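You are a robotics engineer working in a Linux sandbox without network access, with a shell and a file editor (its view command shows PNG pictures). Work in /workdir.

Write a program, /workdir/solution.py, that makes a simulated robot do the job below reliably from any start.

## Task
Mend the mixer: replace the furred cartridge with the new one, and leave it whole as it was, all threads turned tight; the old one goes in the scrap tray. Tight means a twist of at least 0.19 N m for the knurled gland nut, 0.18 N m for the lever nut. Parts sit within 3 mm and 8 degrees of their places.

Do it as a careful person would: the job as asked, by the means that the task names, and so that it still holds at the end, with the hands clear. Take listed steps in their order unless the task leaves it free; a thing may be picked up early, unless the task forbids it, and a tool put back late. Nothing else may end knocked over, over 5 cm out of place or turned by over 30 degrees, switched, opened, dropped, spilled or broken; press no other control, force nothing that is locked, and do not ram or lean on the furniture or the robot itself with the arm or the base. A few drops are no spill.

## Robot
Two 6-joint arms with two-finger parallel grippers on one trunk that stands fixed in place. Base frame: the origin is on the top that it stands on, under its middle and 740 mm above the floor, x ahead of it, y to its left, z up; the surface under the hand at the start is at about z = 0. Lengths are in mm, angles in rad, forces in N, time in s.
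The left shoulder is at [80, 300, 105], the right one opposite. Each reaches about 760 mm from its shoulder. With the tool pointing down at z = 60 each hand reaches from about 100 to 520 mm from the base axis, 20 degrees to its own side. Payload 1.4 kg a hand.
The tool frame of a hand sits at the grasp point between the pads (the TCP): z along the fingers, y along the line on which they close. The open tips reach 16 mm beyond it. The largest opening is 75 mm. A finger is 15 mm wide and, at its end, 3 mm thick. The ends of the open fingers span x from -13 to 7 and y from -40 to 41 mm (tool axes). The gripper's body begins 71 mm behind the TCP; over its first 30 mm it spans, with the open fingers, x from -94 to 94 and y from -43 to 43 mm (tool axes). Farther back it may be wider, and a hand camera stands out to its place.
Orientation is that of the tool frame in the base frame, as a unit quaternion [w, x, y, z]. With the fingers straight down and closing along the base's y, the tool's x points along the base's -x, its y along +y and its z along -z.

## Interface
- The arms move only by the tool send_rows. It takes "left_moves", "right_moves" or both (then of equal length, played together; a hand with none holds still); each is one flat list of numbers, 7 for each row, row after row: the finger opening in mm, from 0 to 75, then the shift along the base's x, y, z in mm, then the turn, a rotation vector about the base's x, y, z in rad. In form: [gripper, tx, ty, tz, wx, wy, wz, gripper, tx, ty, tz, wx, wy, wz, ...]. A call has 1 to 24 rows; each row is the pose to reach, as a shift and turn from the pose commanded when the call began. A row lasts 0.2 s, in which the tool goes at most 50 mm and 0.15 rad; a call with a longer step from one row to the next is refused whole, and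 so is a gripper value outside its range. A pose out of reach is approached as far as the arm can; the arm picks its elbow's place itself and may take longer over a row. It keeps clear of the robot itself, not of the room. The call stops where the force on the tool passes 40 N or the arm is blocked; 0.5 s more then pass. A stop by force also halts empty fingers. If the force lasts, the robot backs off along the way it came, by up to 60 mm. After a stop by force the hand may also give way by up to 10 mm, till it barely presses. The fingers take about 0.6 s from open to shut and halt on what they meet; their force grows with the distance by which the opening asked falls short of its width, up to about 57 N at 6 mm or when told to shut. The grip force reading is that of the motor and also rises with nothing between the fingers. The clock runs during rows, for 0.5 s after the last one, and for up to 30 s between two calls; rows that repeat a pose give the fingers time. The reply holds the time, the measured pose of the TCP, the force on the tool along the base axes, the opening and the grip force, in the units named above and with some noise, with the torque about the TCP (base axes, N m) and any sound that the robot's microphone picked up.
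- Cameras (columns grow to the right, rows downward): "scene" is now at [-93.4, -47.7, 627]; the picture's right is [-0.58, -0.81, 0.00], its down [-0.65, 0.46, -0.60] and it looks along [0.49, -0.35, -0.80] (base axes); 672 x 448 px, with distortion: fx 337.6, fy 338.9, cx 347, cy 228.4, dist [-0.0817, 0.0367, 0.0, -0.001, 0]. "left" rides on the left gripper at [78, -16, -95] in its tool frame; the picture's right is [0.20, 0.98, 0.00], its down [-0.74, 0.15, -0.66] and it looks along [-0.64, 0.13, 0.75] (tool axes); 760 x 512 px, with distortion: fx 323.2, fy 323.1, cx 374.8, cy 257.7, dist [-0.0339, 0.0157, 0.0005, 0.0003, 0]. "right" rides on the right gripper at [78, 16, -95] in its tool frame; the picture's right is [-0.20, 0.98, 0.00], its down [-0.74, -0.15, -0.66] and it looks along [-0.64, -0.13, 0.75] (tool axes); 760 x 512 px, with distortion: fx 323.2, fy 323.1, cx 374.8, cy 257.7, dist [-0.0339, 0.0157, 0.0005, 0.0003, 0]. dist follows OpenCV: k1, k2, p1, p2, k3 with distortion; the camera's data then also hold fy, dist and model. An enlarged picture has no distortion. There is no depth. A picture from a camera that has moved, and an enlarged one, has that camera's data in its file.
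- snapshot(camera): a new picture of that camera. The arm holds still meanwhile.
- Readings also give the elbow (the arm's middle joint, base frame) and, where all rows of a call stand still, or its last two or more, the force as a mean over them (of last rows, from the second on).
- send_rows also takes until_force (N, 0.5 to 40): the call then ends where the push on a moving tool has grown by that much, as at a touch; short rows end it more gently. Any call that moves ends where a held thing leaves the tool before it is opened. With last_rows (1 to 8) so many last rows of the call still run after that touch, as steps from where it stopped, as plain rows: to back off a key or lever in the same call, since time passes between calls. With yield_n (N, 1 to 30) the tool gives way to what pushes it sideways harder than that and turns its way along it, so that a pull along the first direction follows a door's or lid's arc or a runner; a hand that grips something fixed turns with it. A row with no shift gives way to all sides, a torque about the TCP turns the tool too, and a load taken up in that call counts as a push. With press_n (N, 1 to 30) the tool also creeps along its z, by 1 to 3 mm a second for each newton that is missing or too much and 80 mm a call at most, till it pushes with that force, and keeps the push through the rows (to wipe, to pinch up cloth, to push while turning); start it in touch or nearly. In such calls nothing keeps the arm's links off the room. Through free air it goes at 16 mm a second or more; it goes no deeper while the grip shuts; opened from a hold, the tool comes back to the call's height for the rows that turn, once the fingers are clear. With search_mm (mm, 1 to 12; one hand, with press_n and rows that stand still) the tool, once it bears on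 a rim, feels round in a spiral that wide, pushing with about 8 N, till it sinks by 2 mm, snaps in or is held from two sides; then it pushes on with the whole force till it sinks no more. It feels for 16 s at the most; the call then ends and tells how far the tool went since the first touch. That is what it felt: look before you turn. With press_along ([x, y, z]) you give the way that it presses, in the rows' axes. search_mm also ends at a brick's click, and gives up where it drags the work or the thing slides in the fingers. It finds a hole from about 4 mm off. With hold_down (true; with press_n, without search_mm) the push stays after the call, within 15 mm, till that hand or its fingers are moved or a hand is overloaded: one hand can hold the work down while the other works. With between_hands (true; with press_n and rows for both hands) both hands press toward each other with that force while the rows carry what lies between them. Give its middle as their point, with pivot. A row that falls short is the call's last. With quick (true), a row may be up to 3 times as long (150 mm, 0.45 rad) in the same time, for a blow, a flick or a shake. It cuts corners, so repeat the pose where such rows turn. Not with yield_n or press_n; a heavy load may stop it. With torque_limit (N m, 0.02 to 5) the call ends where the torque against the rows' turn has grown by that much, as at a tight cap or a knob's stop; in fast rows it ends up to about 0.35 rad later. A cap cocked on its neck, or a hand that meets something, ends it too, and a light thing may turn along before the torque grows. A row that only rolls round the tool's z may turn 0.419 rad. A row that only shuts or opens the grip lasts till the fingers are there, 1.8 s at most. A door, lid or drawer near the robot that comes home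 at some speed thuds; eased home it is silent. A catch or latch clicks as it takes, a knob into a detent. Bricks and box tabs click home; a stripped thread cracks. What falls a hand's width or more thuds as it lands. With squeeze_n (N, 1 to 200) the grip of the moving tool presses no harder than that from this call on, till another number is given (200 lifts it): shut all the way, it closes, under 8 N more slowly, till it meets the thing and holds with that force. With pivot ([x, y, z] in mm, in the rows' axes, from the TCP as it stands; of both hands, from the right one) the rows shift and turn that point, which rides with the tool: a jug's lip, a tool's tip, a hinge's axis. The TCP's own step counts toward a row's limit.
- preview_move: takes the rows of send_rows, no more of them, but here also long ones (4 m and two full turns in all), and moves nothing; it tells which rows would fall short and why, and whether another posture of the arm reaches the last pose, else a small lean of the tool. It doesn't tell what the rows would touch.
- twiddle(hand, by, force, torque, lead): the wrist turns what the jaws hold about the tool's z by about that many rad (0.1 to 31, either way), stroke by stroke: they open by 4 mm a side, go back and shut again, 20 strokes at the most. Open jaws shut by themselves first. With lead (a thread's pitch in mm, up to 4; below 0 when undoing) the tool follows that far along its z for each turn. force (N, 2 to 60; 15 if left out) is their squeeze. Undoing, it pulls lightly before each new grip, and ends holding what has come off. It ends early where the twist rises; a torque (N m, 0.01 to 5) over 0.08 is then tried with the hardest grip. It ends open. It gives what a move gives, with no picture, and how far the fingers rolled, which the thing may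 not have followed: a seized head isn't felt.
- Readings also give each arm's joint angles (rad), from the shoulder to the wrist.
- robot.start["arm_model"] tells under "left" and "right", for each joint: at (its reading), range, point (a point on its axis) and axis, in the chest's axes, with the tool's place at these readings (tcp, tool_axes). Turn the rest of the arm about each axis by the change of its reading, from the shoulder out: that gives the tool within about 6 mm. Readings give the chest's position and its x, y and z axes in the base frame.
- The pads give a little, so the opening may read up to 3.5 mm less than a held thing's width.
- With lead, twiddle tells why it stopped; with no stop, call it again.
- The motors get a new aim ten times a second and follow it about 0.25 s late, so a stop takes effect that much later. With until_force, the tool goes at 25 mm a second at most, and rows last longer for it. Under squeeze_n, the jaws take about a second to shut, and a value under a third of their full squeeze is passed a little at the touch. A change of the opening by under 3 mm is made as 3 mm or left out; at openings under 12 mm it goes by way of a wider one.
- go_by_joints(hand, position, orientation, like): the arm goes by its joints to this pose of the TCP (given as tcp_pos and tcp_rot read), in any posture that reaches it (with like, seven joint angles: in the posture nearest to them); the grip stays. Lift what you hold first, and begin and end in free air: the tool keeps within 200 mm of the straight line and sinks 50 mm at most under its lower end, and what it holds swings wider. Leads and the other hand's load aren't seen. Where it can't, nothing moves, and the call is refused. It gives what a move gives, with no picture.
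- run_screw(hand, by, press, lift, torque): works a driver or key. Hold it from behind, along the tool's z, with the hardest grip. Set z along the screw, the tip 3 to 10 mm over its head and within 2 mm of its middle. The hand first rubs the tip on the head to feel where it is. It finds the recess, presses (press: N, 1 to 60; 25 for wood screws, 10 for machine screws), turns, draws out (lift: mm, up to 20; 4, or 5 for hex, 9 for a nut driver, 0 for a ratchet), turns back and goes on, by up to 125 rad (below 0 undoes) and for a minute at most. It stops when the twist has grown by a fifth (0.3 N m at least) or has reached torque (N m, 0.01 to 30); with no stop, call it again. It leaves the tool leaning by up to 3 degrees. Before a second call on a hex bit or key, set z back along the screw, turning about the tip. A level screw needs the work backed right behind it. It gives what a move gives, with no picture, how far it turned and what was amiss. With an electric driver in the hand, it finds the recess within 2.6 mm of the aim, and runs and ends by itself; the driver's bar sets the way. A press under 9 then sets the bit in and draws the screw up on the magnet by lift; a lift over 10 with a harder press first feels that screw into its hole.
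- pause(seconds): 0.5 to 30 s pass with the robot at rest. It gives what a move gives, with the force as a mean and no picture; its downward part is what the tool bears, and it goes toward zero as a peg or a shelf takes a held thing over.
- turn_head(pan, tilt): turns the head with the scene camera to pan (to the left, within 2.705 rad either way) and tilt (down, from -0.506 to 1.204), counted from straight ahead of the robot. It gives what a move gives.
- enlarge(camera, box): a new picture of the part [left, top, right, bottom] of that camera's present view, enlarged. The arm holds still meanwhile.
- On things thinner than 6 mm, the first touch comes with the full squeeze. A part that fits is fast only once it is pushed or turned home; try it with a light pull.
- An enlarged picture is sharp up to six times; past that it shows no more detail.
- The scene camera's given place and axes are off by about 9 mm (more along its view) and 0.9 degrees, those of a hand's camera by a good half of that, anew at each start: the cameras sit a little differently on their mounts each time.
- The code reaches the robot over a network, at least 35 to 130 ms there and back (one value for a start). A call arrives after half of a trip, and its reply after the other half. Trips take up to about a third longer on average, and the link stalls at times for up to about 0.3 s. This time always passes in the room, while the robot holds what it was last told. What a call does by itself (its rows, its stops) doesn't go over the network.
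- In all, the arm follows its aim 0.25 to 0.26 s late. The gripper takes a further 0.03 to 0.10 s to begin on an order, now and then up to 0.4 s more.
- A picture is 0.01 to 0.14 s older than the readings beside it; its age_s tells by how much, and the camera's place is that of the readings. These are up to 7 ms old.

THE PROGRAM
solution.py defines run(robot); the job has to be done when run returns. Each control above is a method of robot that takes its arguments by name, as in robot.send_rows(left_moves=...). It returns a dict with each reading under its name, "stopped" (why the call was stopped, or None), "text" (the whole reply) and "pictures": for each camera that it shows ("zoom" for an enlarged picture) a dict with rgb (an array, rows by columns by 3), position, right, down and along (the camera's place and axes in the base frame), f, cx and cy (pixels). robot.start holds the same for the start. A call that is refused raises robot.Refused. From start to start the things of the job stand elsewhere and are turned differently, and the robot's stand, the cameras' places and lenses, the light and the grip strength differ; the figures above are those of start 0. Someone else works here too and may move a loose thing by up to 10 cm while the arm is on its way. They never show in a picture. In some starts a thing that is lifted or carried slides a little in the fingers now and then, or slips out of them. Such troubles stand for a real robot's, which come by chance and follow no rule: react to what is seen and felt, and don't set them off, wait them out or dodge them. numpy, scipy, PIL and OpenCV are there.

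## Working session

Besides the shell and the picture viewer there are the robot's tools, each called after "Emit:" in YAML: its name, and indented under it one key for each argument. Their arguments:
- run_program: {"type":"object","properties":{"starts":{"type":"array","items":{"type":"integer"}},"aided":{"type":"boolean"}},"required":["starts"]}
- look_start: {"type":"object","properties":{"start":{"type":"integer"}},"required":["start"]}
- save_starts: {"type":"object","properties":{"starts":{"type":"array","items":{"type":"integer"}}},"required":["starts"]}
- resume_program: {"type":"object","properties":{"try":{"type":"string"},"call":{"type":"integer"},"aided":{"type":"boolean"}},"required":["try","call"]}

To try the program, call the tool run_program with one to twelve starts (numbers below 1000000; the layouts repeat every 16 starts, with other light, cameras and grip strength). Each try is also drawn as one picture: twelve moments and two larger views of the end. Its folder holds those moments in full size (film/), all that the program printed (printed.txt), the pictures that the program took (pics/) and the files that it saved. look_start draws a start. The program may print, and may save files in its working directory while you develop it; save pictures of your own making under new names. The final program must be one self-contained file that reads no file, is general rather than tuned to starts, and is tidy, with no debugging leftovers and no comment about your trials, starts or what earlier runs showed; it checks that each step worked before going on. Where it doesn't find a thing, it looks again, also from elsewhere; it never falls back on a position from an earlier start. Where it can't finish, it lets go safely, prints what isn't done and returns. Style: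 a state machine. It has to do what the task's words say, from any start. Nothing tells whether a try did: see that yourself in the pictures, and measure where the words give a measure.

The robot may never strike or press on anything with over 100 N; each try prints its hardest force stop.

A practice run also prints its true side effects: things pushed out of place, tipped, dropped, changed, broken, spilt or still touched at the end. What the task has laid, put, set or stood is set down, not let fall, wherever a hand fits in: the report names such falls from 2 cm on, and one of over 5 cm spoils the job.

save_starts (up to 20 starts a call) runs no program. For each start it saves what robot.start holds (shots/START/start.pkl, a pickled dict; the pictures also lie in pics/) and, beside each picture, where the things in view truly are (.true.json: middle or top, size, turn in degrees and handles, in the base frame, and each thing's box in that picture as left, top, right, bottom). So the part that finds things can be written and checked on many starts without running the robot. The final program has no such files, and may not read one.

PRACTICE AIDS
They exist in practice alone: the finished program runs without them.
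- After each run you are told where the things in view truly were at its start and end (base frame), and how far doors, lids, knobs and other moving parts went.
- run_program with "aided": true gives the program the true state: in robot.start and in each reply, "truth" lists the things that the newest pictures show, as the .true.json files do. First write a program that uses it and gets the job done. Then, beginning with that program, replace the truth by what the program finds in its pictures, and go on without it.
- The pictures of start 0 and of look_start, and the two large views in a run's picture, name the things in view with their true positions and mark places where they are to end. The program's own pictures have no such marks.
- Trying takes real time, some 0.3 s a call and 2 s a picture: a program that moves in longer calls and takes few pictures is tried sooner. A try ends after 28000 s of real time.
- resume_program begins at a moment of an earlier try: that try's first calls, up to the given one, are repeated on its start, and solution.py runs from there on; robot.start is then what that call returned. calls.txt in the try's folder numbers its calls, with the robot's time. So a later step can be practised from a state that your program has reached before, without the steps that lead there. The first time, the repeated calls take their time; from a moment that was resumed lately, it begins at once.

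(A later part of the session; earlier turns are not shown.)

```bash
cd /workdir; sed -n 345,400p src/g_job.py; cat src/a_geom.py
```

```text
        return score > least

    def vantage(self, point, height, extent, roll=0.0):
        """A free pose from which the hand's camera sees the table so far round this point, or as much as it can."""
        yaw, best = self.arm.azimuth(point) + roll, max(extent - 65 + 0.23 * height, 0)
        for back in best + vec(0, -25, 35, -50, 80, -75, 140, 210):
            for pitch in (-0.2, -0.3, -0.45):
                tool = hand_at(point + turn_z(yaw) @ vec(-back, 0, height), yaw, pitch)
                near_foot = np.linalg.norm((tool.p - arm_base(self.arm.hand))[:2]) < 175
                if not near_foot and self.room.clearance(self.arm, [tool], self.span(), load=self.load()) > 15:
                    return tool
        return None

    def near(self, part):
        """The things that may hide some of a part."""
        return [thing for thing in [self.mixer, *self.wanted, self.old]
                if thing is not part and thing.pose and np.linalg.norm((thing.pose.p - part.pose.p)[:2]) < 130]

    def locate(self, part):
        """Finds a part on the table, where it was last seen or else round about."""
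        extent = np.abs(part.corners[:, :2]).max()
        for roll, height, more in (0, part.height + 45, 10), (0, 170, 100), (-0.8, 150, 100), (0.8, 150, 100):
            tool = self.vantage(part.pose.p, height, extent + more, roll)
            if tool:
                self.travel(tool, 75)
                if self.find(part, 0.8 if part is self.new else 0.2) or self.search(part):
                    return
        raise Trouble(f'the {part.name} was not found')

    def find(self, part, swing=0.1, reach=9.0):
        view = self.arm.look(part.pose(part.corners), margin=40)
        seen = standing(view, part, part.pose, self.near(part), reach, swing)
        if seen.sure:
            part.pose = seen.pose
            if part.period == np.pi:
                print('ribs %.1f' % rib_evidence(view, part, part.pose))
            if part.period == np.pi and swing > 0.5 and rib_evidence(view, part, part.pose) < 0:
                part.pose = part.pose @ Pose(R=turn_z(np.pi / 2))
        return seen.sure

    def search(self, part):
        view, last = self.arm.look(), part.pose
        for score, pose in part.scan([view], last.p, 150, 2.5, part.rest):
            part.pose = pose
            if score > 0.1 and self.find(part, 0.8 if part.period == np.pi else 0.25):
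                return True
        part.pose = last
        return False

    def find_tray(self):
        for roll, height in (0, 130), (-0.7, 150), (0.7, 150):
            tool = self.vantage(self.tray.pose.p, height, 100, roll)
            if tool:
                self.travel(tool)
                score, pose = self.tray.scan([self.look_past_held()], self.tray.pose.p, 160, 3.0, count=1)[0]
                print('tray %.2f' % score, pose.p - self.tray.pose.p)
import heapq
import itertools

import cv2
import numpy as np
from scipy.ndimage import gaussian_filter1d

# ---------------------------------------------------------------- geometry

UP = np.array([0.0, 0.0, 1.0])
DOWN = np.diag([-1.0, 1.0, -1.0])


def vec(*values):
    return np.array(values, float)


def unit(v):
    return v / np.maximum(np.linalg.norm(v, axis=-1, keepdims=True), 1e-12)


def wrap(angle, period=2 * np.pi):
    return (angle + period / 2) % period - period / 2


def turn(v):
    """Rotation matrix of a rotation vector."""
    return cv2.Rodrigues(np.array(v, float))[0]


def turn_z(angle):
    return turn([0, 0, angle])


def turn_of(R):
    """Rotation vector of a rotation matrix."""
    s = vec(R[2, 1] - R[1, 2], R[0, 2] - R[2, 0], R[1, 0] - R[0, 1]) / 2
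    c = (np.trace(R) - 1) / 2
    if c < -0.99:
        return cv2.Rodrigues(np.ascontiguousarray(R))[0].ravel()
    n = np.linalg.norm(s)
    return s * (np.arctan2(n, c) / n) if n > 1e-12 else s


def from_quaternion(q):
    q = unit(np.array(q, float))
    return turn(2 * np.arctan2(np.linalg.norm(q[1:]), q[0]) * unit(q[1:]))


def to_quaternion(R):
    v = turn_of(R)
    half = np.linalg.norm(v) / 2
    return [float(np.cos(half))] + (np.sin(half) * unit(v)).tolist()


class Pose:
    """A place and an orientation; a @ b chains poses, pose(points) maps points."""

    def __init__(self, p=(0, 0, 0), R=None):
        self.p = np.array(p, float)
        self.R = np.eye(3) if R is None else R

    def __matmul__(self, other):
        return Pose(self(other.p), self.R @ other.R)

    def __call__(self, points):
        return np.asarray(points, float) @ self.R.T + self.p

    def inverse(self):
        return Pose(-self.R.T @ self.p, self.R.T)

    def moved(self, x):
        """Shifted by x[:3], and turned about its own origin by x[3:] if given."""
        return Pose(self.p + x[:3], turn(x[3:]) @ self.R if len(x) > 3 else self.R)

    def raised(self, dz):
        return self.moved(UP * dz)

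    def swung(self, v, about):
        """Turned by a rotation vector about a point."""
        return Pose(about + turn(v) @ (self.p - about), turn(v) @ self.R)

    def minus(self, other):
        return np.r_[self.p - other.p, turn_of(self.R @ other.R.T)]

    @property
    def yaw(self):
        return np.arctan2(self.R[1, 0], self.R[0, 0])


def jacobian(function, x, step=1e-4):
    y = function(x)
    return y, np.stack([(function(x + step * e) - y) / step for e in np.eye(len(x))], -1)


# ---------------------------------------------------------------- kinematics

SIDE = {'left': 1.0, 'right': -1.0}
LINKS = vec(264, 60, 245, 74)
UPPER_ARM, FOREARM, FOREARM_BEND, WRIST_LINK = LINKS[0], np.hypot(*LINKS[1:3]), np.arctan2(*LINKS[1:3]), LINKS[3]
WRIST_TO_TCP = vec(44.0, 0.0, 166.3)
PINCH = vec(0, 0, 13)
JOINT_MIN = vec(-2.583, -1.536, 0.035, -1.536, 0.035, -2.059)
JOINT_MAX = vec(3.019, 2.059, 3.054, 1.536, 3.106, 2.059)


def arm_base(hand):
    return vec(60, 300 * SIDE[hand], 0)


def hand_at(point, yaw, pitch):
    """The tool's pose with the pinch between its fingertips at this point, facing yaw; a pitch below 0 leans it back."""
    R = turn_z(yaw) @ turn([0, pitch, 0]) @ DOWN
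    return Pose(point - R @ PINCH, R)


def heading(tool):
    """The yaw that the tool faces."""
    return np.arctan2(-tool.R[0, 1], tool.R[1, 1])


def pitch_of(tool):
    return -np.arcsin(tool.R[:, 2] @ turn_z(heading(tool))[:, 0])


def chain(hand, q):
    """The places of the shoulder, the elbow, the forearm's heel and the two wrist hinges, and the tool's pose."""
    s = SIDE[hand]
    slopes = vec(q[1], q[1] + q[2] - np.pi / 2, q[1] + q[2], q[1] + q[2] + q[3])
    links = LINKS[:, None] * np.stack([np.sin(slopes), np.zeros(4), np.cos(slopes)], 1)
    plane = turn_z(-s * q[0])
    hinges = arm_base(hand) + np.cumsum(np.vstack([vec(20, 0, 105), links]), axis=0) @ plane.T
    R = plane @ turn([0, slopes[3], 0]) @ turn([-s * (q[4] - np.pi / 2), 0, 0]) @ turn_z(-s * q[5])
    return hinges, Pose(hinges[4] + R @ WRIST_TO_TCP, R)


def forward(hand, q):
    """The tool's pose at these six joint angles."""
    return chain(hand, q)[1]


def inverse(hand, pose):
    """The joint angles (elbow up) for this pose of the tool; None if it is too far."""
    s = SIDE[hand]
    wrist = pose(-WRIST_TO_TCP) - arm_base(hand)
    azimuth = np.arctan2(wrist[1], wrist[0])
    R = turn_z(-azimuth) @ pose.R
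    slope = np.arctan2(R[0, 2], R[2, 2]) % (2 * np.pi)
    out = np.hypot(wrist[0], wrist[1]) - 20 - WRIST_LINK * np.sin(slope)
    up = wrist[2] - 105 - WRIST_LINK * np.cos(slope)
    c = (out ** 2 + up ** 2 - UPPER_ARM ** 2 - FOREARM ** 2) / (2 * UPPER_ARM * FOREARM)
    if abs(c) > 1:
        return None
    bend = np.arccos(c)
    shoulder = np.arctan2(out, up) - np.arctan2(FOREARM * np.sin(bend), UPPER_ARM + FOREARM * c)
    elbow = bend + FOREARM_BEND
    return vec(-s * azimuth, shoulder, elbow, slope - shoulder - elbow,
               np.arccos(np.clip(-s * R[1, 2], -1, 1)), -s * np.arctan2(R[1, 0], R[1, 1]))


def joint_room(q):
    """How far the nearest joint is from its end; the stretched elbow counts as an end."""
    if q is None:
        return -1.0
    return min((q - JOINT_MIN).min(), (JOINT_MAX - q).min(), (q[2] - FOREARM_BEND - 0.35) / 2)


FINGER_BALLS = np.array([[0, 2, 11, 6], [-8, 3, 0, 9], [-3, 5, -16, 11], [-24, 4, -16, 12], [-4, 12, -42, 14],
                         [-34, 12, -42, 16], [-20, 8, -72, 26], [-55, 8, -72, 26]], float)
HAND_BALLS = np.array([[-44, 24, -100, 42], [-44, -24, -100, 42], [0, 0, -95, 30], [-44, 0, -160, 45],
                       [35, 8, -108, 26], [78, 16, -100, 30]], float)
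ARM_BALLS = np.array([[0, 50], [0.2, 42], [0.4, 40], [0.6, 40], [0.8, 45], [1, 55], [2, 52], [2.2, 50], [2.4, 42], [2.6, 40], [2.8, 42],
                      [3, 46], [3.5, 50], [4, 50]])
SHOULDER_BALLS = 2 * len(FINGER_BALLS) + len(HAND_BALLS) + np.arange(2)


def balls(hand, q, opening):
    """Balls (x, y, z, radius) that fill the arm: the fingers' first, then the hand's, then the links'."""
    hinges, tool = chain(hand, q)
    finger = FINGER_BALLS + [0, opening / 2, 0, 0]
    near = np.vstack([finger, finger * [1, -1, 1, 1], HAND_BALLS * [1, -SIDE[hand], 1, 1]])
    links = np.stack([np.interp(ARM_BALLS[:, 0], range(5), column) for column in hinges.T], 1)
    return np.c_[np.vstack([tool(near[:, :3]), links]), np.r_[near[:, 3], ARM_BALLS[:, 1]]]
```

```bash
cd /workdir; cat src/d_arm.py src/e_room.py src/f_sight.py
```

```text
# ---------------------------------------------------------------- the arms

class Trouble(Exception):
    """A step did not work."""


class Link:
    """The robot, with its refusals turned into Trouble."""

    def __init__(self, robot):
        self.robot, self.start = robot, robot.start

    def call(self, name, **arguments):
        try:
            return getattr(self.robot, name)(**arguments)
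        except self.robot.Refused as refusal:
            raise Trouble(f'{name} was refused: {refusal}')


class Eye:
    """One camera: takes pictures, whole or enlarged, and balances their colours."""

    def __init__(self, link, name):
        self.link, self.name = link, name
        self.first = View(link.start['pictures'][name])
        self.gain = self.first.balance(np.ones(3, np.float32))

    def take(self, pose=None, points=None, margin=12.0, most=4.0):
        """A picture from the camera at this pose, enlarged up to `most` times around the points if given."""
        picture, whole = None, self.first.size
        if points is not None:
            pixels = np.clip(self.first.pixels(points, pose), 0, whole)
            size = whole * max(((np.ptp(pixels, axis=0) + 2 * margin) / whole).max(), 1 / most)
            if size[0] < 0.8 * whole[0]:
                corner = np.clip((pixels.min(0) + pixels.max(0) - size) / 2, 0, whole - size)
                box = np.r_[corner, corner + size].round().tolist()
                picture = self.link.call('enlarge', camera=self.name, box=box)['pictures']['zoom']
        view = View(picture or self.link.call('snapshot', camera=self.name)['pictures'][self.name])
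        self.gain = view.balance(self.gain)
        return view


class Arm:
    """One arm. It learns from its camera where the hand truly is, and leads its joints through their friction.

    `error` holds the six joints' offsets, the shift of the arm's foot, the camera's shift and turn on its
    mount, and the six joints' present play; `spread` is its covariance. `aim` is what the motors were last told.
    """

    PLAY = vec(3.0, 1.5, 1.5, 2.5, 2.5, 2.5) * 1e-3
    FRICTION = vec(7, 6.7, 15.3, 6.5, 9.4, 8) * 1e-3
    PULSE_NOISE = vec(1.2, 1.8, 1.8, 1.2, 1.2, 2.0) * 1e-3
    STIFFNESS = vec(80, 80, 80, 5, 5, 5)
    LAG_ROWS = vec(0, 0, 0, 1.1, 1.1, 1.0)

    def __init__(self, link, hand):
        self.link, self.hand = link, hand
        self.eye = Eye(link, hand)
        self.read(link.start)
        self.told_mount = forward(hand, self.q).inverse() @ self.eye.first.pose
        self.error = np.zeros(21)
        self.spread = np.diag(np.r_[[0.03] * 6, 12, 12, 1.5, [6] * 3, [0.006] * 3, self.PLAY] ** 2)
        self.breakaway = np.array([vec(4, 5, 5, 8, 7, 4), vec(4, 3, 4, 8, 7, 4)]) * 1e-3
        self.aim, self.seen_at, self.sense = self.q, self.q, np.zeros(6)
        self.opening, self.burden = 75.0, 0.0

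    # Where the hand is.

    def read(self, reply):
        got = {name: np.array(reply[f'{self.hand}_{name}'], float)
               for name in ('joint angles', 'tcp_pos', 'tcp_rot', 'force', 'wrist_torque', 'gripper_width')}
        self.q = got['joint angles'][[0, 1, 3, 4, 5, 6]]
        self.refine(Pose(got['tcp_pos'], from_quaternion(got['tcp_rot'])), 0.5, 0.01)
        self.force, self.torque, self.width = got['force'], got['wrist_torque'], float(got['gripper_width'])

    def refine(self, tool, share, most):
        solved = inverse(self.hand, tool)
        if solved is not None and np.abs(solved - self.q).max() < most:
            self.q = self.q + share * (solved - self.q)

    def pose(self, q=None, error=None):
        """Where the tool truly is."""
        e = self.error if error is None else error
        return forward(self.hand, (self.q if q is None else q) + e[:6] + e[15:]).moved(e[6:9])

    def pinch(self):
        return self.pose()(PINCH)

    def mount(self, error=None):
        return nominal_mount(self.hand).moved((self.error if error is None else error)[9:15])

    def camera(self, error=None):
        return self.pose(None, error) @ self.mount(error)

    def balls(self, q=None, opening=None):
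        found = balls(self.hand, (self.q if q is None else q) + self.error[:6], self.width if opening is None else opening)
        return found + np.r_[self.error[6:9], 0]

    def solve(self, pose):
        q = inverse(self.hand, pose.moved(-self.error[6:9]))
        return None if q is None else q - self.error[:6] - self.error[15:]

    def reach(self, pose):
        q = self.solve(pose)
        if joint_room(q) < 0.01:
            raise Trouble('a pose is out of reach')
        return q

    def azimuth(self, point):
        way = point - arm_base(self.hand)
        return np.arctan2(way[1], way[0])

    # What its camera teaches.

    def look(self, points=None, **how):
        """A picture with the camera's true pose, and with the fingers blanked out."""
        view = self.eye.take(self.camera(), points, **how)
        self.refine(view.pose @ self.told_mount.inverse(), 1.0, 0.1)
        view.pose = self.camera()
        for corners in finger_corners(self.width):
            view.cover(self.pose()(corners), 0.8)
        return view

    def learn(self, measure, target, weight, floor):
        """Kalman update from a measured pose; measure(error) predicts it, and weight is its information."""
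        noise = np.linalg.inv(weight + np.diag([1e-4] * 3 + [1.0] * 3)) + np.diag(np.repeat(floor, 3) ** 2)
        error = self.error
        for _ in range(3):
            miss, slope = jacobian(lambda e: measure(e).minus(target), error)
            gain = self.spread @ slope.T @ np.linalg.inv(slope @ self.spread @ slope.T + noise)
            error = self.error - gain @ (miss - slope @ (error - self.error))
        keep = np.eye(21) - gain @ slope
        self.error, self.spread = error, keep @ self.spread @ keep.T + gain @ noise @ gain.T

    def see_fingers(self):
        """Finds how the camera sits on its mount from the outline of the open fingers."""
        view, mount = self.eye.take(), self.mount()
        fit = Fit(view, lambda x, p: view.pixels(p, mount.moved(x)), finger_outline(self.width), self.spread[9:15, 9:15],
                  (12, 8, 4, 2, 1, 0.6), 2.6)
        if fit.share.mean() < 0.6:
            return False
        self.learn(self.mount, mount.moved(fit.x), 4 * fit.weight, (0.15, 0.001))
        return True

    def loosen_play(self):
        """A joint that has moved may have taken up its play anew."""
        fresh = np.clip(np.abs(self.q - self.seen_at) / 0.01, 0.3, 1)
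        keep = np.r_[np.ones(15), np.sqrt(1 - fresh ** 2)]
        self.error = self.error * keep
        self.spread = self.spread * np.outer(keep, keep) + np.diag(np.r_[np.zeros(15), fresh * self.PLAY] ** 2)
        self.seen_at = self.q

    def see_board(self, view, board, seems=None):
        """Corrects the hand's place, and the view's, from the board in it. It may be known where the board seems to be."""
        self.loosen_play()
        camera = self.camera()
        slope = jacobian(lambda e: self.camera(e).minus(camera), self.error)[1]
        spread = slope @ self.spread @ slope.T + np.diag([0.3] * 3 + [0.001] * 3) ** 2
        scale, x = view.pixels_per_mm(board.p), None

        def project(x, points):
            return view.pixels(board(points), camera.moved(x))

        if seems:
            x = (board @ seems.inverse() @ camera).minus(camera)
            x = Fit(view, project, BOARD_SHAPES[:1] + BOARD_SHAPES[5:], spread, (20, 12, 8, 5), scale, x).x
        fit = Fit(view, project, BOARD_SHAPES, spread, (4, 2.5, 1.5, 1), scale, x)
        if fit.count.sum() < 40 or (seems and fit.share[0] < 0.55):
            return False
        alone = np.linalg.solve(fit.weight + 1e-3 * np.linalg.inv(spread), np.linalg.solve(fit.spread, fit.x))
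        self.learn(self.camera, camera.moved(alone), fit.weight, (0.05, 0.0003))
        view.pose = self.camera()
        return True

    def see_point(self, view, seems, point):
        """Corrects the hand's place, and the view's, from a known point that seems to lie elsewhere."""
        relative, ray = view.pose.inverse() @ Pose(seems), unit(seems - view.pose.p)
        weight = np.kron(np.diag([1, 0]), np.eye(3) - 0.97 * np.outer(ray, ray)) / 0.3 ** 2
        self.learn(lambda e: self.camera(e) @ relative, Pose(point), weight, (0.05, 0.0003))
        view.pose = self.camera()

    # How it moves.

    def slope(self, q):
        """How the pinch shifts and turns with each joint."""
        here = self.pose(q) @ Pose(PINCH)
        return jacobian(lambda x: (self.pose(x) @ Pose(PINCH)).minus(here), q, 1e-6)[1]

    def flex(self, q, push=0.0, twist=0.0):
        """How far the aim must lie beyond q to bear the burden, to push upward (N) and to twist about the vertical (N m)."""
        if not (push or twist or self.burden):
            return np.zeros(6)
        slope = self.slope(q)
        return (slope[2] * (push + self.burden) / 1000 + slope[5] * twist) / self.STIFFNESS

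    def friction(self, q):
        """How far each joint trails its aim; the shoulder's friction grows with its load."""
        return self.FRICTION + vec(0, abs(0.0153 * np.sin(q[1]) + 0.0084), 0, 0, 0, 0)

    def send(self, aims, quick=False, **options):
        """Sends joint aims as rows, with more between them where a step would be too long."""
        rows, last = [], self.aim
        for aim in np.clip(aims, JOINT_MIN + 0.006, JOINT_MAX - 0.006):
            gap = forward(self.hand, aim).minus(forward(self.hand, last))
            count = int(max(np.linalg.norm(gap[:3]) / 46, np.linalg.norm(gap[3:]) / 0.14) / (3 if quick else 1)) + 1
            rows += [last + (aim - last) * (i + 1) / count for i in range(count)]
            last = aim
        for i in range(0, len(rows), 24):
            start, some = forward(self.hand, self.aim), rows[i:i + 24]
            moves = np.concatenate([np.r_[self.opening, forward(self.hand, q).minus(start)] for q in some]).tolist()
            reply = self.link.call('send_rows', **{f'{self.hand}_moves': moves}, **options, **({'quick': True} if quick else {}))
            self.read(reply)
            self.aim = some[-1]
            if reply['stopped']:
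                self.aim, self.sense = self.q, np.zeros(6)
                raise Trouble(reply['stopped'])
            if 'out of reach' in reply['text']:
                self.resume_aim()
                raise Trouble('the arm fell short of a pose')

    def resume_aim(self):
        """Makes the commanded pose known again after the robot has chosen it itself."""
        q, pose = self.q, forward(self.hand, self.q)
        self.aim, self.sense = q, np.zeros(6)
        self.read(self.link.call('go_by_joints', hand=self.hand, position=pose.p.tolist(), orientation=to_quaternion(pose.R)))

    def follow(self, path, stride=30.0, swing=0.1, push=0.0, twist=0.0):
        """Leads the joints along a path in eased stretches, each aimed ahead by its friction and its lag.

        A row goes at most `stride` mm and `swing` rad."""
        path = np.array([self.q, *path])
        poses = [forward(self.hand, q) for q in path]
        gaps = np.array([b.minus(a) for a, b in zip(poses, poses[1:])])
        costs = np.max([np.linalg.norm(gaps[:, :3], axis=1) / stride, np.linalg.norm(gaps[:, 3:], axis=1) / swing,
                        np.abs(np.diff(path, axis=0)).max(1) / swing], axis=0)
        marks = np.r_[0, np.cumsum(costs + 1e-9)]
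        stretches = int(marks[-1] / 19) + 1
        count = int(marks[-1] / stretches + 2.5)
        ease = np.minimum(np.minimum(np.arange(count) + 1, count - np.arange(count)), 3)
        for stretch in range(stretches):
            along = (stretch + np.r_[0, np.cumsum(ease) / ease.sum(), 1]) * marks[-1] / stretches
            qs, aims = np.stack([np.interp(along, marks, column) for column in path.T], 1), []
            for before, q, after in zip(qs, qs[1:], [*qs[2:], qs[-1]]):
                self.sense = np.where(np.abs(q - before) > 2e-4, np.sign(q - before), self.sense)
                aims.append(q + self.flex(q, push, twist) + self.sense * self.friction(q) + self.LAG_ROWS * (after - before) / 2)
            self.send(aims, quick=swing > 0.12)

    def slide(self, goal, stride=12.0, start=None, **how):
        """Moves the tool along a straight line."""
        start = start or self.pose()
        way = goal.minus(start)
        count = int(max(np.linalg.norm(way[:3]) / 10, np.linalg.norm(way[3:]) / 0.1)) + 1
        self.follow([self.reach(start.moved(way * (i + 1) / count)) for i in range(count)], stride, **how)

    def rise(self, height, stride=12.0, **how):
        self.slide(self.pose().raised(height), stride, **how)

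    def settle(self, goal, within=0.5, rounds=6):
        """Nudges the tool to within so many mm of a pose. Each pulse is a little off, so few joints are pulsed."""
        slope, scale = self.slope(self.reach(goal)), vec(1, 1, 0.4, 40, 40, 25)
        slope, joints = slope * scale[:, None], np.arange(6)
        scatter = (np.linalg.norm(slope, axis=0) * self.PULSE_NOISE) ** 2
        for _ in range(rounds):
            miss = (goal @ Pose(PINCH)).minus(self.pose() @ Pose(PINCH)) * scale
            if np.linalg.norm(miss) < within:
                return
            tries = []
            for used in itertools.product((0, 1), repeat=6):
                step = np.linalg.pinv(slope * used) @ miss * used
                tries.append((np.sum((miss - slope @ step) ** 2) + scatter @ used, step))
            step = min(tries, key=lambda pair: pair[0])[1]
            if not step.any():
                return
            target, sense, side = self.q + step, np.sign(step), (step > 0).astype(int)
            rest = target + self.flex(target)
            self.send([rest + sense * (self.friction(target) + self.breakaway[side, joints])] * 2 + [rest])
            self.sense = np.zeros(6)
            self.breakaway[side, joints] += np.clip(0.4 * (target - self.q) * sense, -0.003, 0.003)
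            self.breakaway = np.clip(self.breakaway, -0.003, 0.016)

    def bear(self, push=0.0, twist=0.0, rows=2):
        """Stays where it is and pushes upward and twists so hard; with neither it comes to rest without strain."""
        self.sense = np.zeros(6)
        self.send([self.q + self.flex(self.q, push, twist)] * rows)

    def grip(self, opening, squeeze=None):
        self.opening = float(min(opening, 75))
        self.send([self.aim], **({'squeeze_n': squeeze} if squeeze else {}))
        return self.width


# ---------------------------------------------------------------- keeping clear

class Balls:
    def __init__(self, rows):
        self.rows, self.corners = rows, rows[:, :3]

    def distance(self, p):
        return (np.linalg.norm(p[..., None, :] - self.corners, axis=-1) - self.rows[:, 3]).min(-1)


def fixture(name, solid, at=(0, 0, 0)):
    thing = Thing(name, [solid])
    thing.pose = Pose(at)
    return thing


class Room:
    """What stands on the table, and ways for an arm between it."""

    MARGIN = 18.0

    def __init__(self):
        self.table = fixture('table', Box((-2000, 2000), (-2000, 2000), (-100, -8)))
        self.post = fixture('post', Drum(50, 0, 700))
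        self.things = [self.table, self.post] + [fixture('foot', Drum(60, 0, 130), arm_base(hand)) for hand in SIDE]

    def standing(self, but=()):
        return [thing for thing in self.things if thing.pose and thing not in but]

    def gaps(self, arm, qs, opening, load=None, but=()):
        """The room between each thing and each ball of the arm and its load, at each of these joint angles."""
        rows = np.array([arm.balls(q, opening) for q in qs])
        if load:
            part, grip = load
            own = np.array([solid.ball for solid in part.solids])
            rows = np.concatenate([rows, [np.c_[(arm.pose(q) @ grip)(own[:, :3]), own[:, 3]] for q in qs]], axis=1)
        rows = np.delete(rows, SHOULDER_BALLS, axis=1)
        return np.array([thing.distance(rows[..., :3]) - rows[..., 3] for thing in self.standing(but)])

    def clearance(self, arm, tools, opening, but=(), room=0.05, load=None):
        """The least gap at these poses of the tool; far below 0 if one is out of reach."""
        qs = [arm.solve(tool) for tool in tools]
        if min(joint_room(q) for q in qs) < room:
            return -1000.0
        return self.gaps(arm, qs, opening, load, [self.table, *but]).min()

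    @staticmethod
    def lifts(arm, q):
        """Poses above this one, leaning back as far as the arm needs to get there."""
        tool = arm.pose(q)
        across = turn_z(arm.azimuth(tool.p))[:, 1]
        for rise in (30, 70, 120, 180):
            leaning = (arm.solve(tool.swung(-lean * across, tool(PINCH)).raised(rise)) for lean in np.arange(0, 0.7, 0.1))
            yield from [lifted for lifted in leaning if joint_room(lifted) > 0.03][:1]

    def route(self, arm, goal, opening, load=None):
        """Joint angles that lead to these in straight stretches and keep the arm's distance from things."""
        ends = self.gaps(arm, [arm.q, goal], opening, load).min(1, keepdims=True)
        nodes = [*self.lifts(arm, arm.q), *self.lifts(arm, goal)]
        for share in np.linspace(-0.25, 1.25, 7):
            yaw = -SIDE[arm.hand] * (arm.q + share * (goal - arm.q))[0]
            for out, height, pitch in ((235, 190, -0.25), (330, 200, -0.3), (250, 260, -0.5)):
                nodes.append(arm.solve(hand_at(arm_base(arm.hand) + turn_z(yaw) @ vec(out, 0, height), yaw, pitch)))
        nodes, chance = [q for q in nodes if joint_room(q) > 0.03], np.random.default_rng(0)
        for slack, more in (1.5, 0), (3.0, 60), (6.0, 60), (12.0, 60):
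            least = np.minimum(ends, self.MARGIN) - slack
            nodes += [nodes[i] + chance.normal(0, (0.2, 0.12, 0.12, 0.12, 0.12, 0.4)) for i in chance.integers(len(nodes), size=more)]
            free = [q for q in nodes if joint_room(q) > 0.03 and (self.gaps(arm, [q], opening, load) >= least).all()]
            way = shortest_way([arm.q, goal, *free], lambda q: np.r_[forward(arm.hand, q).p, 80 * q],
                               lambda qs: (self.gaps(arm, qs, opening, load) >= least).all())
            if way:
                return way
        raise Trouble('there is no free way for the arm')


def shortest_way(nodes, place, is_free):
    """The nodes after the first on the shortest free way to the second; None if there is no way."""
    places = np.array([place(node) for node in nodes])
    lengths = np.linalg.norm(places[:, None] - places, axis=2)
    reached, queue = set(), [(0.0, 0.0, [0])]
    while queue:
        _, cost, way = heapq.heappop(queue)
        *before, last = way
        if last in reached:
            continue
        if before and not is_free(np.linspace(nodes[before[-1]], nodes[last], int(lengths[before[-1], last] / 14) + 3)):
            continue
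        if last == 1:
            return [nodes[i] for i in way[1:]]
        reached.add(last)
        for i in set(range(len(nodes))) - reached:
            total = cost + lengths[last, i] + 20
            heapq.heappush(queue, (total + lengths[i, 1], total, way + [i]))
    return None


# ---------------------------------------------------------------- looking about

def doubt(shift, lean, yaw, axes=np.eye(3)):
    """The covariance of a pose, from the doubt of its shifts along these axes, its lean and its yaw."""
    turned = np.kron(np.eye(2), axes)
    return turned @ np.diag(np.r_[shift, np.broadcast_to(lean, 2), yaw] ** 2) @ turned.T


def square_of_shifts(reach, step, axes=np.eye(3)[:2]):
    ticks = np.arange(-reach, reach + step / 2, step)
    return block(ticks, ticks, (0,))[:, :2] @ axes


def cover_balls(view, rows, margin):
    for row in rows:
        if (row[:3] - view.pose.p) @ view.pose.R[:, 2] > row[3]:
            view.cover(row[None, :3], row[3] + margin)


def board_in_scene(view, mixer):
    """The pose of the mixer's board, with its hot end on the left; None if the view doesn't show it."""
    score, pose = mixer.scan([view], vec(300, 0), 520, 5.0, count=1)[0]
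    if score < 0.55:
        return None
    ends = view.colours(view.pixels(pose(block((-3, 3), (-74, -70, -66, 66, 70, 74), (24,))))).reshape(2, 2, 3, 3).mean((0, 2))
    warmth = ends[:, 0] - ends[:, 2]
    return pose if warmth[1] > warmth[0] else pose @ Pose(R=turn_z(np.pi))


def sharpen_board(view, pose):
    def project(x, points):
        return view.pixels(pose.moved(vec(x[0], x[1], 0, 0, 0, x[2]))(points))

    x = Fit(view, project, BOARD_SHAPES[:1], np.diag([10, 10, 0.1]) ** 2, (12, 8, 5, 3), view.pixels_per_mm(pose.p)).x
    return pose.moved(vec(x[0], x[1], 0, 0, 0, x[2]))


def rib_evidence(view, part, pose):
    """How well the view bears out a cartridge's ribs at this pose, against the pose a quarter turn on."""
    ribs, shares = Thing('ribs', part.solids[1:2]), []
    rest = Thing('rest', part.solids[:1] + part.solids[2:])
    for tried in (pose, pose @ Pose(R=turn_z(np.pi / 2))):
        rest.pose = tried
        outline = ribs.outline(view, tried, [rest], 0.5)
        if len(outline.points) < 4:
            shares.append(0.0)
            continue
        points, normals = outline.probes(lambda p: view.pixels(tried(p)))
        pixels = view.pixels(tried(points))
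        found = ANY_EDGE.find(view, pixels, normals, max(0.6 * view.pixels_per_mm(pose.p), 1.5))[1]
        shares.append((found - 0.4)[view.shows(pixels)].sum())
    return shares[0] - shares[1]


def standing(view, thing, pose, others, reach=8.0, swing=0.25):
    """Fits a thing that stands about at this pose; swing is the doubt of its yaw."""
    keyed = thing.period > 0
    yaws = np.arange(-swing, swing + 0.01, 0.06) if thing.period > np.pi or thing.period == np.pi / 2 else [0]
    pose = thing.sweep(view, [pose @ Pose(R=turn_z(yaw)) for yaw in yaws], square_of_shifts(reach, 1.2), others)
    if thing.period == np.pi:
        pose = thing.sight(view, pose, doubt((2, 2, 2), 0.01, 0.001), (2, 1, 0.6), others).pose
        yaws = np.arange(-min(swing, 0.8), min(swing, 0.8), 0.05)
        pose = thing.sweep(view, [pose @ Pose(R=turn_z(yaw)) for yaw in yaws], np.zeros((1, 3)), others, 0.35)
    return thing.sight(view, pose, doubt((2, 2, 2), 0.01, 0.05 if keyed else 0.001), (2, 1.2, 0.7, 0.5), others)


def upright(pose):
    return Pose(pose.p, turn_z(pose.yaw))
```

```bash
cd /workdir; cat src/c_things.py; cat dev/harness.py
```

```text
# ---------------------------------------------------------------- things and how they are found

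def segment(a, b, gap):
    """Points along a line, and its direction at each."""
    count = max(int(np.linalg.norm(b - a) / gap), 1)
    return a + (b - a) * (np.arange(count)[:, None] + 0.5) / count, np.tile(b - a, (count, 1))


def outside(gaps):
    """The signed distance to a solid, from the distances to its pairs of faces."""
    return np.linalg.norm(np.maximum(gaps, 0), axis=-1) + np.minimum(gaps.max(-1), 0)


class Drum:
    """An upright cylinder, perhaps with a bevelled rim and a bore."""

    def __init__(self, radius, low, high, bevel=0.0, bore=0.0):
        self.radius, self.low, self.high, self.bevel, self.bore = radius, low, high, bevel, bore
        self.corners = drum(radius, low, high, 12)
        self.ball = vec(0, 0, (low + high) / 2, np.hypot(radius, (high - low) / 2))

    def distance(self, p):
        r, z = np.hypot(p[..., 0], p[..., 1]), p[..., 2]
        side = np.maximum(r - self.radius, self.bore - r) if self.bore else r - self.radius
        d = outside(np.stack([side, np.maximum(self.low - z, z - self.high)], -1))
        return np.maximum(d, (r - self.radius + z - self.high + self.bevel) / np.sqrt(2))

    def wires(self, eye, up, gap):
        rims = [(self.radius, self.low), (self.radius, self.high - self.bevel)]
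        rims += [(self.radius - self.bevel, self.high)] * (self.bevel > 1.2)
        rims += [(self.bore, self.high)] * (self.bore > 0) + [(self.bore, self.low)] * (self.bore > self.high - self.low)
        for radius, z in rims:
            points = circle(radius, z, int(2 * np.pi * radius / gap) + 1)
            yield points, np.cross(UP, points)
        aside = np.arccos(self.radius / max(np.hypot(*eye[:2]), self.radius))
        for angle in (aside, -aside) * int(aside > 0):
            foot = turn_z(np.arctan2(eye[1], eye[0]) + angle)[:, 0] * self.radius
            yield segment(foot + UP * self.low, foot + UP * (self.high - self.bevel), gap)


class Box:
    """A box. One that mirrors its surroundings shows only the face that is up."""

    def __init__(self, xs, ys, zs, mirrors=False):
        self.corners, self.mirrors = block(xs, ys, zs), mirrors
        self.middle, self.half = self.corners.mean(0), np.ptp(self.corners, axis=0) / 2
        self.ball = np.r_[self.middle, np.linalg.norm(self.half)]

    def distance(self, p):
        return outside(np.abs(p - self.middle) - self.half)

    def wires(self, eye, up, gap):
        axis = np.abs(up).argmax()
        shows = (self.corners - self.middle)[:, axis] * up[axis] * self.mirrors >= 0
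        for i, bit in itertools.product(range(8), (1, 2, 4)):
            if not i & bit and shows[i] and shows[i | bit]:
                yield segment(self.corners[i], self.corners[i | bit], gap)


class Dot(Box):
    """A round patch on a level face."""

    def __init__(self, x, y, z, radius):
        super().__init__((x, x), (y, y), (z, z))
        self.radius = radius

    def wires(self, eye, up, gap):
        points = circle(self.radius, 0, int(2 * np.pi * self.radius / gap) + 1)
        yield points + self.middle, np.cross(UP, points)


class Easel:
    """A sheet that stands on its lower edge, along y, and leans back toward x."""

    def __init__(self, lean, width, height):
        self.lean, self.width, self.height = lean, width, height
        self.corners = self.face((-1, 1), (0, 1))

    def face(self, across, up):
        """Points on the sheet; both arguments are shares, from -1 to 1 and from 0 to 1."""
        return np.array([[self.lean * u, self.width * a, self.height * u] for a in across for u in up], float)

    def distance(self, p):
        front = p @ unit(vec(-self.height, 0, self.lean))
        return outside(np.stack([front, p[..., 0] - self.lean, np.abs(p[..., 1]) - self.width], -1))


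class Thing:
    """A thing made of solids. marks are pairs of a colour test and points that should show that colour;
    it looks the same when turned by `period` (0 for a round thing)."""

    def __init__(self, name, solids, marks=(), period=0.0):
        self.name, self.solids, self.marks, self.period = name, solids, marks, period
        self.corners = np.vstack([solid.corners for solid in solids])
        self.pose = None

    def distance(self, points, pose=None):
        local = (pose or self.pose).inverse()(points)
        return np.min([solid.distance(local) for solid in self.solids], axis=0)

    def outline(self, view, pose, others=(), gap=1.2):
        """The edges that the view should show of the thing at this pose."""
        eye = view.pose.p
        wires = [wire for solid in self.solids for wire in solid.wires(pose.inverse()(eye), pose.R[2], gap)]
        points, along = (np.vstack(column) for column in zip(*wires))
        world = pose(points)
        sight = world[:, None] + unit(eye - world)[:, None] * np.geomspace(0.8, 110, 22)[:, None]
        clear = self.distance(sight, pose).min(1) > -0.12
        for other in others:
            clear &= other.distance(sight).min(1) > -0.12
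        return Lines(points[clear], along[clear], ANY_EDGE)

    def yaws(self, step):
        return np.arange(0, self.period - 1e-6, step) if self.period else np.zeros(1)

    def scan(self, views, middle, radius, step=3.0, rest=Pose(), yaws=None, count=4):
        """The best places on the table by colour alone, as pairs of a score (-1 to 1) and a pose."""
        extent = np.linalg.norm(rest(self.corners)[:, :2], axis=1).max()
        pad = int((extent + 40) / step)
        ticks = step * np.arange(-int(radius / step) - pad, int(radius / step) + pad + 1)
        grid = np.stack(np.meshgrid(ticks + middle[0], ticks + middle[1], 0.0, indexing='ij'), -1)[:, :, 0]
        size, maps = len(ticks) - 2 * pad, {}

        def votes(test, z):
            if (test, z) not in maps:
                total = weight = np.zeros(grid.shape[:2], np.float32)
                for view in views:
                    pixels = view.pixels(grid + UP * z)
                    shown = view.shows(pixels)
                    total, weight = total + shown * (2 * test(view.colours(pixels)) - 1), weight + shown
                maps[test, z] = (total / np.maximum(weight, 1)).astype(np.float32)
            return maps[test, z]

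        yaws = self.yaws(1.2 * step / extent) if yaws is None else yaws
        best, best_yaw = np.full((size, size), -2.0, np.float32), np.zeros((size, size))
        for yaw in yaws:
            shares = np.zeros((len(self.marks), size, size), np.float32)
            for share, (test, points) in zip(shares, self.marks):
                for x, y, z in rest(points) @ turn_z(yaw).T:
                    i, j = pad + round(x / step), pad + round(y / step)
                    share += votes(test, round(z))[i:i + size, j:j + size] / len(points)
            score = 0.7 * shares.mean(0) + 0.3 * shares.min(0)
            best_yaw[score > best] = yaw
            best = np.maximum(best, score)
        grid, found = grid[pad:-pad, pad:-pad], []
        best = cv2.GaussianBlur(best, (0, 0), 0.7)
        for _ in range(count):
            k = np.unravel_index(best.argmax(), best.shape)
            found.append((best[k], Pose(grid[k], turn_z(best_yaw[k])) @ rest))
            best[np.linalg.norm(grid - grid[k], axis=2) < 0.6 * extent] = -2
        return found

    def sweep(self, view, poses, shifts, others=(), blur=0.7):
        """The one of these poses, moved by one of these shifts, whose edges fit the view best."""
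        scale = view.pixels_per_mm(poses[0].p)
        image = cv2.GaussianBlur(view.image, (0, 0), max(blur * scale, 0.8))
        reach, found = max(blur * scale, 1.0), []
        for pose in poses:
            points, normals = self.outline(view, pose, others, 3 * blur).probes(lambda p: view.pixels(pose(p)))
            if not len(points):
                return poses[0]
            pixels = view.pixels(pose(points) + shifts[:, None])
            across, along = (np.linalg.norm(view.colours(pixels + reach * n, image) - view.colours(pixels - reach * n, image), axis=2)
                             for n in (normals, normals[:, ::-1] * [1, -1]))
            merit = (view.shows(pixels) * (across - along) / (np.maximum(across, along) + 20)).mean(1)
            found.append((merit.max(), pose.moved(shifts[merit.argmax()])))
        return max(found, key=lambda pair: pair[0])[1]

    def sight(self, view, pose, spread, reaches, others=()):
        """Fits the thing's edges to the view, from a pose whose shift and turn have this covariance."""
        x, scale = np.zeros(6), view.pixels_per_mm(pose.p)
        for some in (reaches[:-1], reaches[-1:]):
            outline = self.outline(view, pose.moved(x), others)
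            if len(outline.points) < 10:
                return Sighting(pose, 0.0, 0)
            fit = Fit(view, lambda x, p: view.pixels(pose.moved(x)(p)), [outline], spread, some, scale, x)
            x = fit.x
        return Sighting(pose.moved(x), fit.share[0] * min(fit.shown[0] / 40, 1), self.colour_share(view, pose.moved(x)))

    def colour_share(self, view, pose):
        """The share of its first marks that show their colour."""
        test, points = self.marks[0]
        pixels = view.pixels(pose(points))
        shown = view.shows(pixels)
        return test(view.colours(pixels))[shown].mean() if shown.any() else 1.0


class Sighting:
    """A pose fitted to a picture, with the shares of the edges and of the colours that bear it out."""

    def __init__(self, pose, edges, colours):
        self.pose, self.edges, self.colours = pose, edges, colours
        self.sure = edges > 0.5 and colours > 0.3


THREAD = 2 * np.pi * 3


class Part(Thing):
    """A part of the mixer. Its origin is the middle of its underside, which sits at the height `seat`.

    The fingertips take it at the height `hold`, where it is `width` wide. On its way to the seat it passes
    narrow places at the heights `gates` above the seat. A nut has a thread of `pitch` mm, and is
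    `wound` so many rad onto it.
    """

    def __init__(self, name, solids, marks, seat, hold, width, weight, gates, period=0.0, pitch=0.0, squeeze=30):
        super().__init__(name, solids, marks, period)
        self.seat, self.hold, self.width, self.weight = seat, hold, width, weight
        self.gates, self.pitch, self.squeeze = gates, pitch, squeeze
        self.height, self.opening = self.corners[:, 2].max(), min(width + 20, 75)
        self.rest, self.wound, self.tight = Pose(), THREAD, True


def cartridge(name, colour):
    solids = [Drum(17.4, 0, 40, 0.5), Box((-1.5, 1.5), (-20, 20), (9, 22)), Drum(12, 40, 60, 0.5),
              Box((-5, 5), (-5, 5), (60, 78)), Drum(2.8, 78, 89, 0.8)]
    marks = [(is_white, circle(10, 54, 8)), (colour, np.vstack([circle(15, 37, 8), circle(8, 24, 4)])), (is_mat, circle(32, 50, 6))]
    return Part(name, solids, marks, 34, 48, 24, 0.6, (22, 13), period=np.pi, squeeze=45)


def ring(name, colour, radius, height, seat):
    marks = [(colour, circle((radius + 13.3) / 2, height - 1, 12)), (is_mat, circle(radius + 7, height, 8))]
    return Part(name, [Drum(radius, 0, height, bore=13.3)], marks, seat, 6, 2 * radius, 0.1, (94 - seat,), squeeze=20)


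def lever():
    solids = [Box((-15, 15), (-15, 15), (0, 16), True), Box((-71, -15), (-7.4, 7.4), (3, 16), True),
              Box((-3.3, 3.3), (-3.3, 3.3), (15, 16), True), Dot(-60.5, 3.5, 16, 2.9), Dot(-60.5, -3.5, 16, 2.9)]
    marks = [(is_not_mat, np.vstack([block((-10, 10), (-10, 10), (16,)), block((-66, -54, -42, -30), (-4, 4), (16,))])),
             (is_dot, block((-60.5,), (-3.5, 3.5), (16,))),
             (is_mat, np.vstack([block((-60, -40), (-22, 22), (16,)), block((-86, 28), (0,), (16,))]))]
    part = Part('lever', solids, marks, 100, 6.5, 30, 0.6, (23, 14), period=2 * np.pi, squeeze=60)
    part.rest = Pose().swung(vec(0, -0.052, 0), vec(-15, 0, 0))
    return part


def mixer_parts():
    """The parts from the top down, and then the new cartridge."""
    return [
        Part('lever nut', [Drum(12.9, 0, 16, 3.2)], [(is_dark, circle(8, 12, 8)), (is_mat, circle(27, 8, 8))],
             116, 7.5, 25.5, 0.1, (7,), pitch=1.0, squeeze=60),
        lever(),
        Part('chrome sleeve', [Drum(28.5, 0, 58, 3.0, 8.5)], [(is_not_mat, circle(18, 58, 12)), (is_mat, circle(38, 58, 8))],
             40, 38, 56.8, 0.8, (45, 18), squeeze=40),
        ring('red ring', is_red, 16.8, 9, 85),
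        Part('gland nut', [Drum(25, 0, 37, 1.5, 13)], [(is_brass, circle(19, 37, 12)), (is_mat, circle(36, 37, 8))],
             48, 20, 50, 1.0, (34, 12), pitch=1.5, squeeze=60),
        ring('white ring', is_white, 17.5, 8, 74),
        cartridge('furred cartridge', is_not_mat),
        cartridge('new cartridge', is_blue)]


def mixer_body():
    solids = [Box((-60, 60), (-95, 95), (0, 10)), Box((-11, 11), (-78, 78), (10, 32)), Drum(25, 10, 38), Drum(21, 38, 56, bore=18.3)]
    marks = [(is_wood, block((-52, -34, 34, 52), (-86, -66, -44, 44, 66, 86), (10,))),
             (is_mat, np.vstack([block((-70, 70), (-85, -55, 55, 85), (5,)), block((-45, 0, 45), (-105, 105), (5,))]))]
    return Thing('mixer', solids, marks, np.pi)


def scrap_tray():
    rim = np.vstack([block((-52, 52), (-52, -20, 20, 52), (18,)), block((-20, 20), (-52, 52), (18,))])
    round_it = np.vstack([block((-75, 75), (-45, 0, 45), (14,)), block((-45, 0, 45), (-75, 75), (14,))])
    return Thing('scrap tray', [Box((-60, 60), (-60, 60), (0, 25))], [(is_red, rim), (is_mat, round_it)], np.pi / 2)


def bottle():
    return Thing('bottle', [Drum(33, 0, 104)], [(is_orange, drum(16, 12, 80, 6))])


def leaflet():
    sheet, along, levels = Easel(139, 210, 265), np.linspace(-0.95, 0.95, 9), (0.1, 0.3, 0.5, 0.7, 0.9)
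    inside = np.vstack([sheet.face(along, (0.05, 0.3, 0.87)), sheet.face((-0.95, 0.95), levels)])
    marks = [(is_white, inside), (is_mat, sheet.face(along, (-0.05, 1.06))), (is_not_white, sheet.face((-1.07, 1.07), levels))]
    return Thing('leaflet', [sheet, Box((0, 193), (-210, 210), (0, 4))], marks, 2 * np.pi)


import pickle, base64, time, builtins, traceback, sys
np.set_printoptions(precision=2, suppress=True, linewidth=200)
TRACE=[]; REC=[None]
def print(*a,end='\n'):
    TRACE.append(' '.join(map(str,a))+end)
def say(*a):
    print(*a); builtins.print(*a)
def flush(): open('trace.txt','w').write(''.join(TRACE))
class Rec:
    def __init__(s, robot, n=0): s.r=robot; s.Refused=robot.Refused; s.start=robot.start; s.n=n; s.log=[]; s.truth={}; s.keep('start',{},robot.start); REC[0]=s
    def keep(s,name,kw,r):
        d={k:v for k,v in r.items() if k!='pictures'}
        d['pictures']={k:{a:b for a,b in v.items() if a!='rgb'} for k,v in r.get('pictures',{}).items()}
        s.clock=r.get('clock',getattr(s,'clock',0)); s.last=r
        t=r.get('truth')
        if t: s.truth.update({x['name']:x for x in (t['things'] if isinstance(t,dict) else t) if 'centre' in x})
        f=sys._getframe(2); st=[]
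        while f and len(st)<9: st.append(f.f_code.co_name); f=f.f_back
        s.log.append((s.n,name,kw,d,st))
    def __getattr__(s,name):
        if name.startswith('__'): raise AttributeError(name)
        def f(**kw):
            s.n+=1
            try: r=getattr(s.r,name)(**kw)
            except s.Refused as e: say('   [%d] refused'%s.n,name,e); raise
            s.keep(name,kw,r)
            x=[l for l in r['text'].split('\n') if l and not l.startswith(('clock','left_','right_','chest','head')) and 'joints allow' not in l and 'stops so far' not in l and not l.startswith('truth')]
            if name=='send_rows':
                if x or r['stopped']: say('   [%d]'%s.n,str(r['stopped'] or x)[:200])
            elif name not in('snapshot','enlarge'): print('   [%d]'%s.n,name,r['stopped'],str(x)[:200])
            return r
        return f
    def save(s): pickle.dump(s.log,open('log.pkl','wb')); flush()
def save_view(name,view):
    cv2.imwrite(name+'.jpg',np.clip(view.image,0,255).astype(np.uint8)[...,::-1],[cv2.IMWRITE_JPEG_QUALITY,97,cv2.IMWRITE_JPEG_SAMPLING_FACTOR,cv2.IMWRITE_JPEG_SAMPLING_FACTOR_444])
    pickle.dump((view.pose.p,view.pose.R,view.focal,view.centre,view.lens,cv2.imencode('.png',view.blind)[1]),open(name+'.cam','wb'))
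def load_view(name):
    import os
    name=name[:-4] if name[-4]=='.' else name
    p,R,f,c,k,*b=pickle.load(open(name+'.cam','rb'))
    v=View(dict(f=f[0],fy=f[1],cx=c[0],cy=c[1],dist=k,rgb=cv2.imread(name+('.png' if os.path.exists(name+'.png') else '.jpg'))[...,::-1]),Pose(p,R))
    if b: v.blind=cv2.imdecode(b[0],0)
    return v
def deg(x): return np.degrees(x)
def overlay(v,th,pose,others=(),text=''):
    im=np.clip(v.image,0,255).astype(np.uint8).copy(); im[v.blind>0]=im[v.blind>0]//2+40
    L=th.outline(v,pose,others)
    for p in np.clip(v.pixels(pose(L.points)),-99,9999): cv2.circle(im,tuple(np.int32(p*16)),20,(255,0,255),-1,cv2.LINE_AA,4)
    cv2.putText(im,text,(8,26),0,.8,(255,255,0),2)
    return im[...,::-1]
D=np.array([1,1,1,57.3,57.3,57.3])
```

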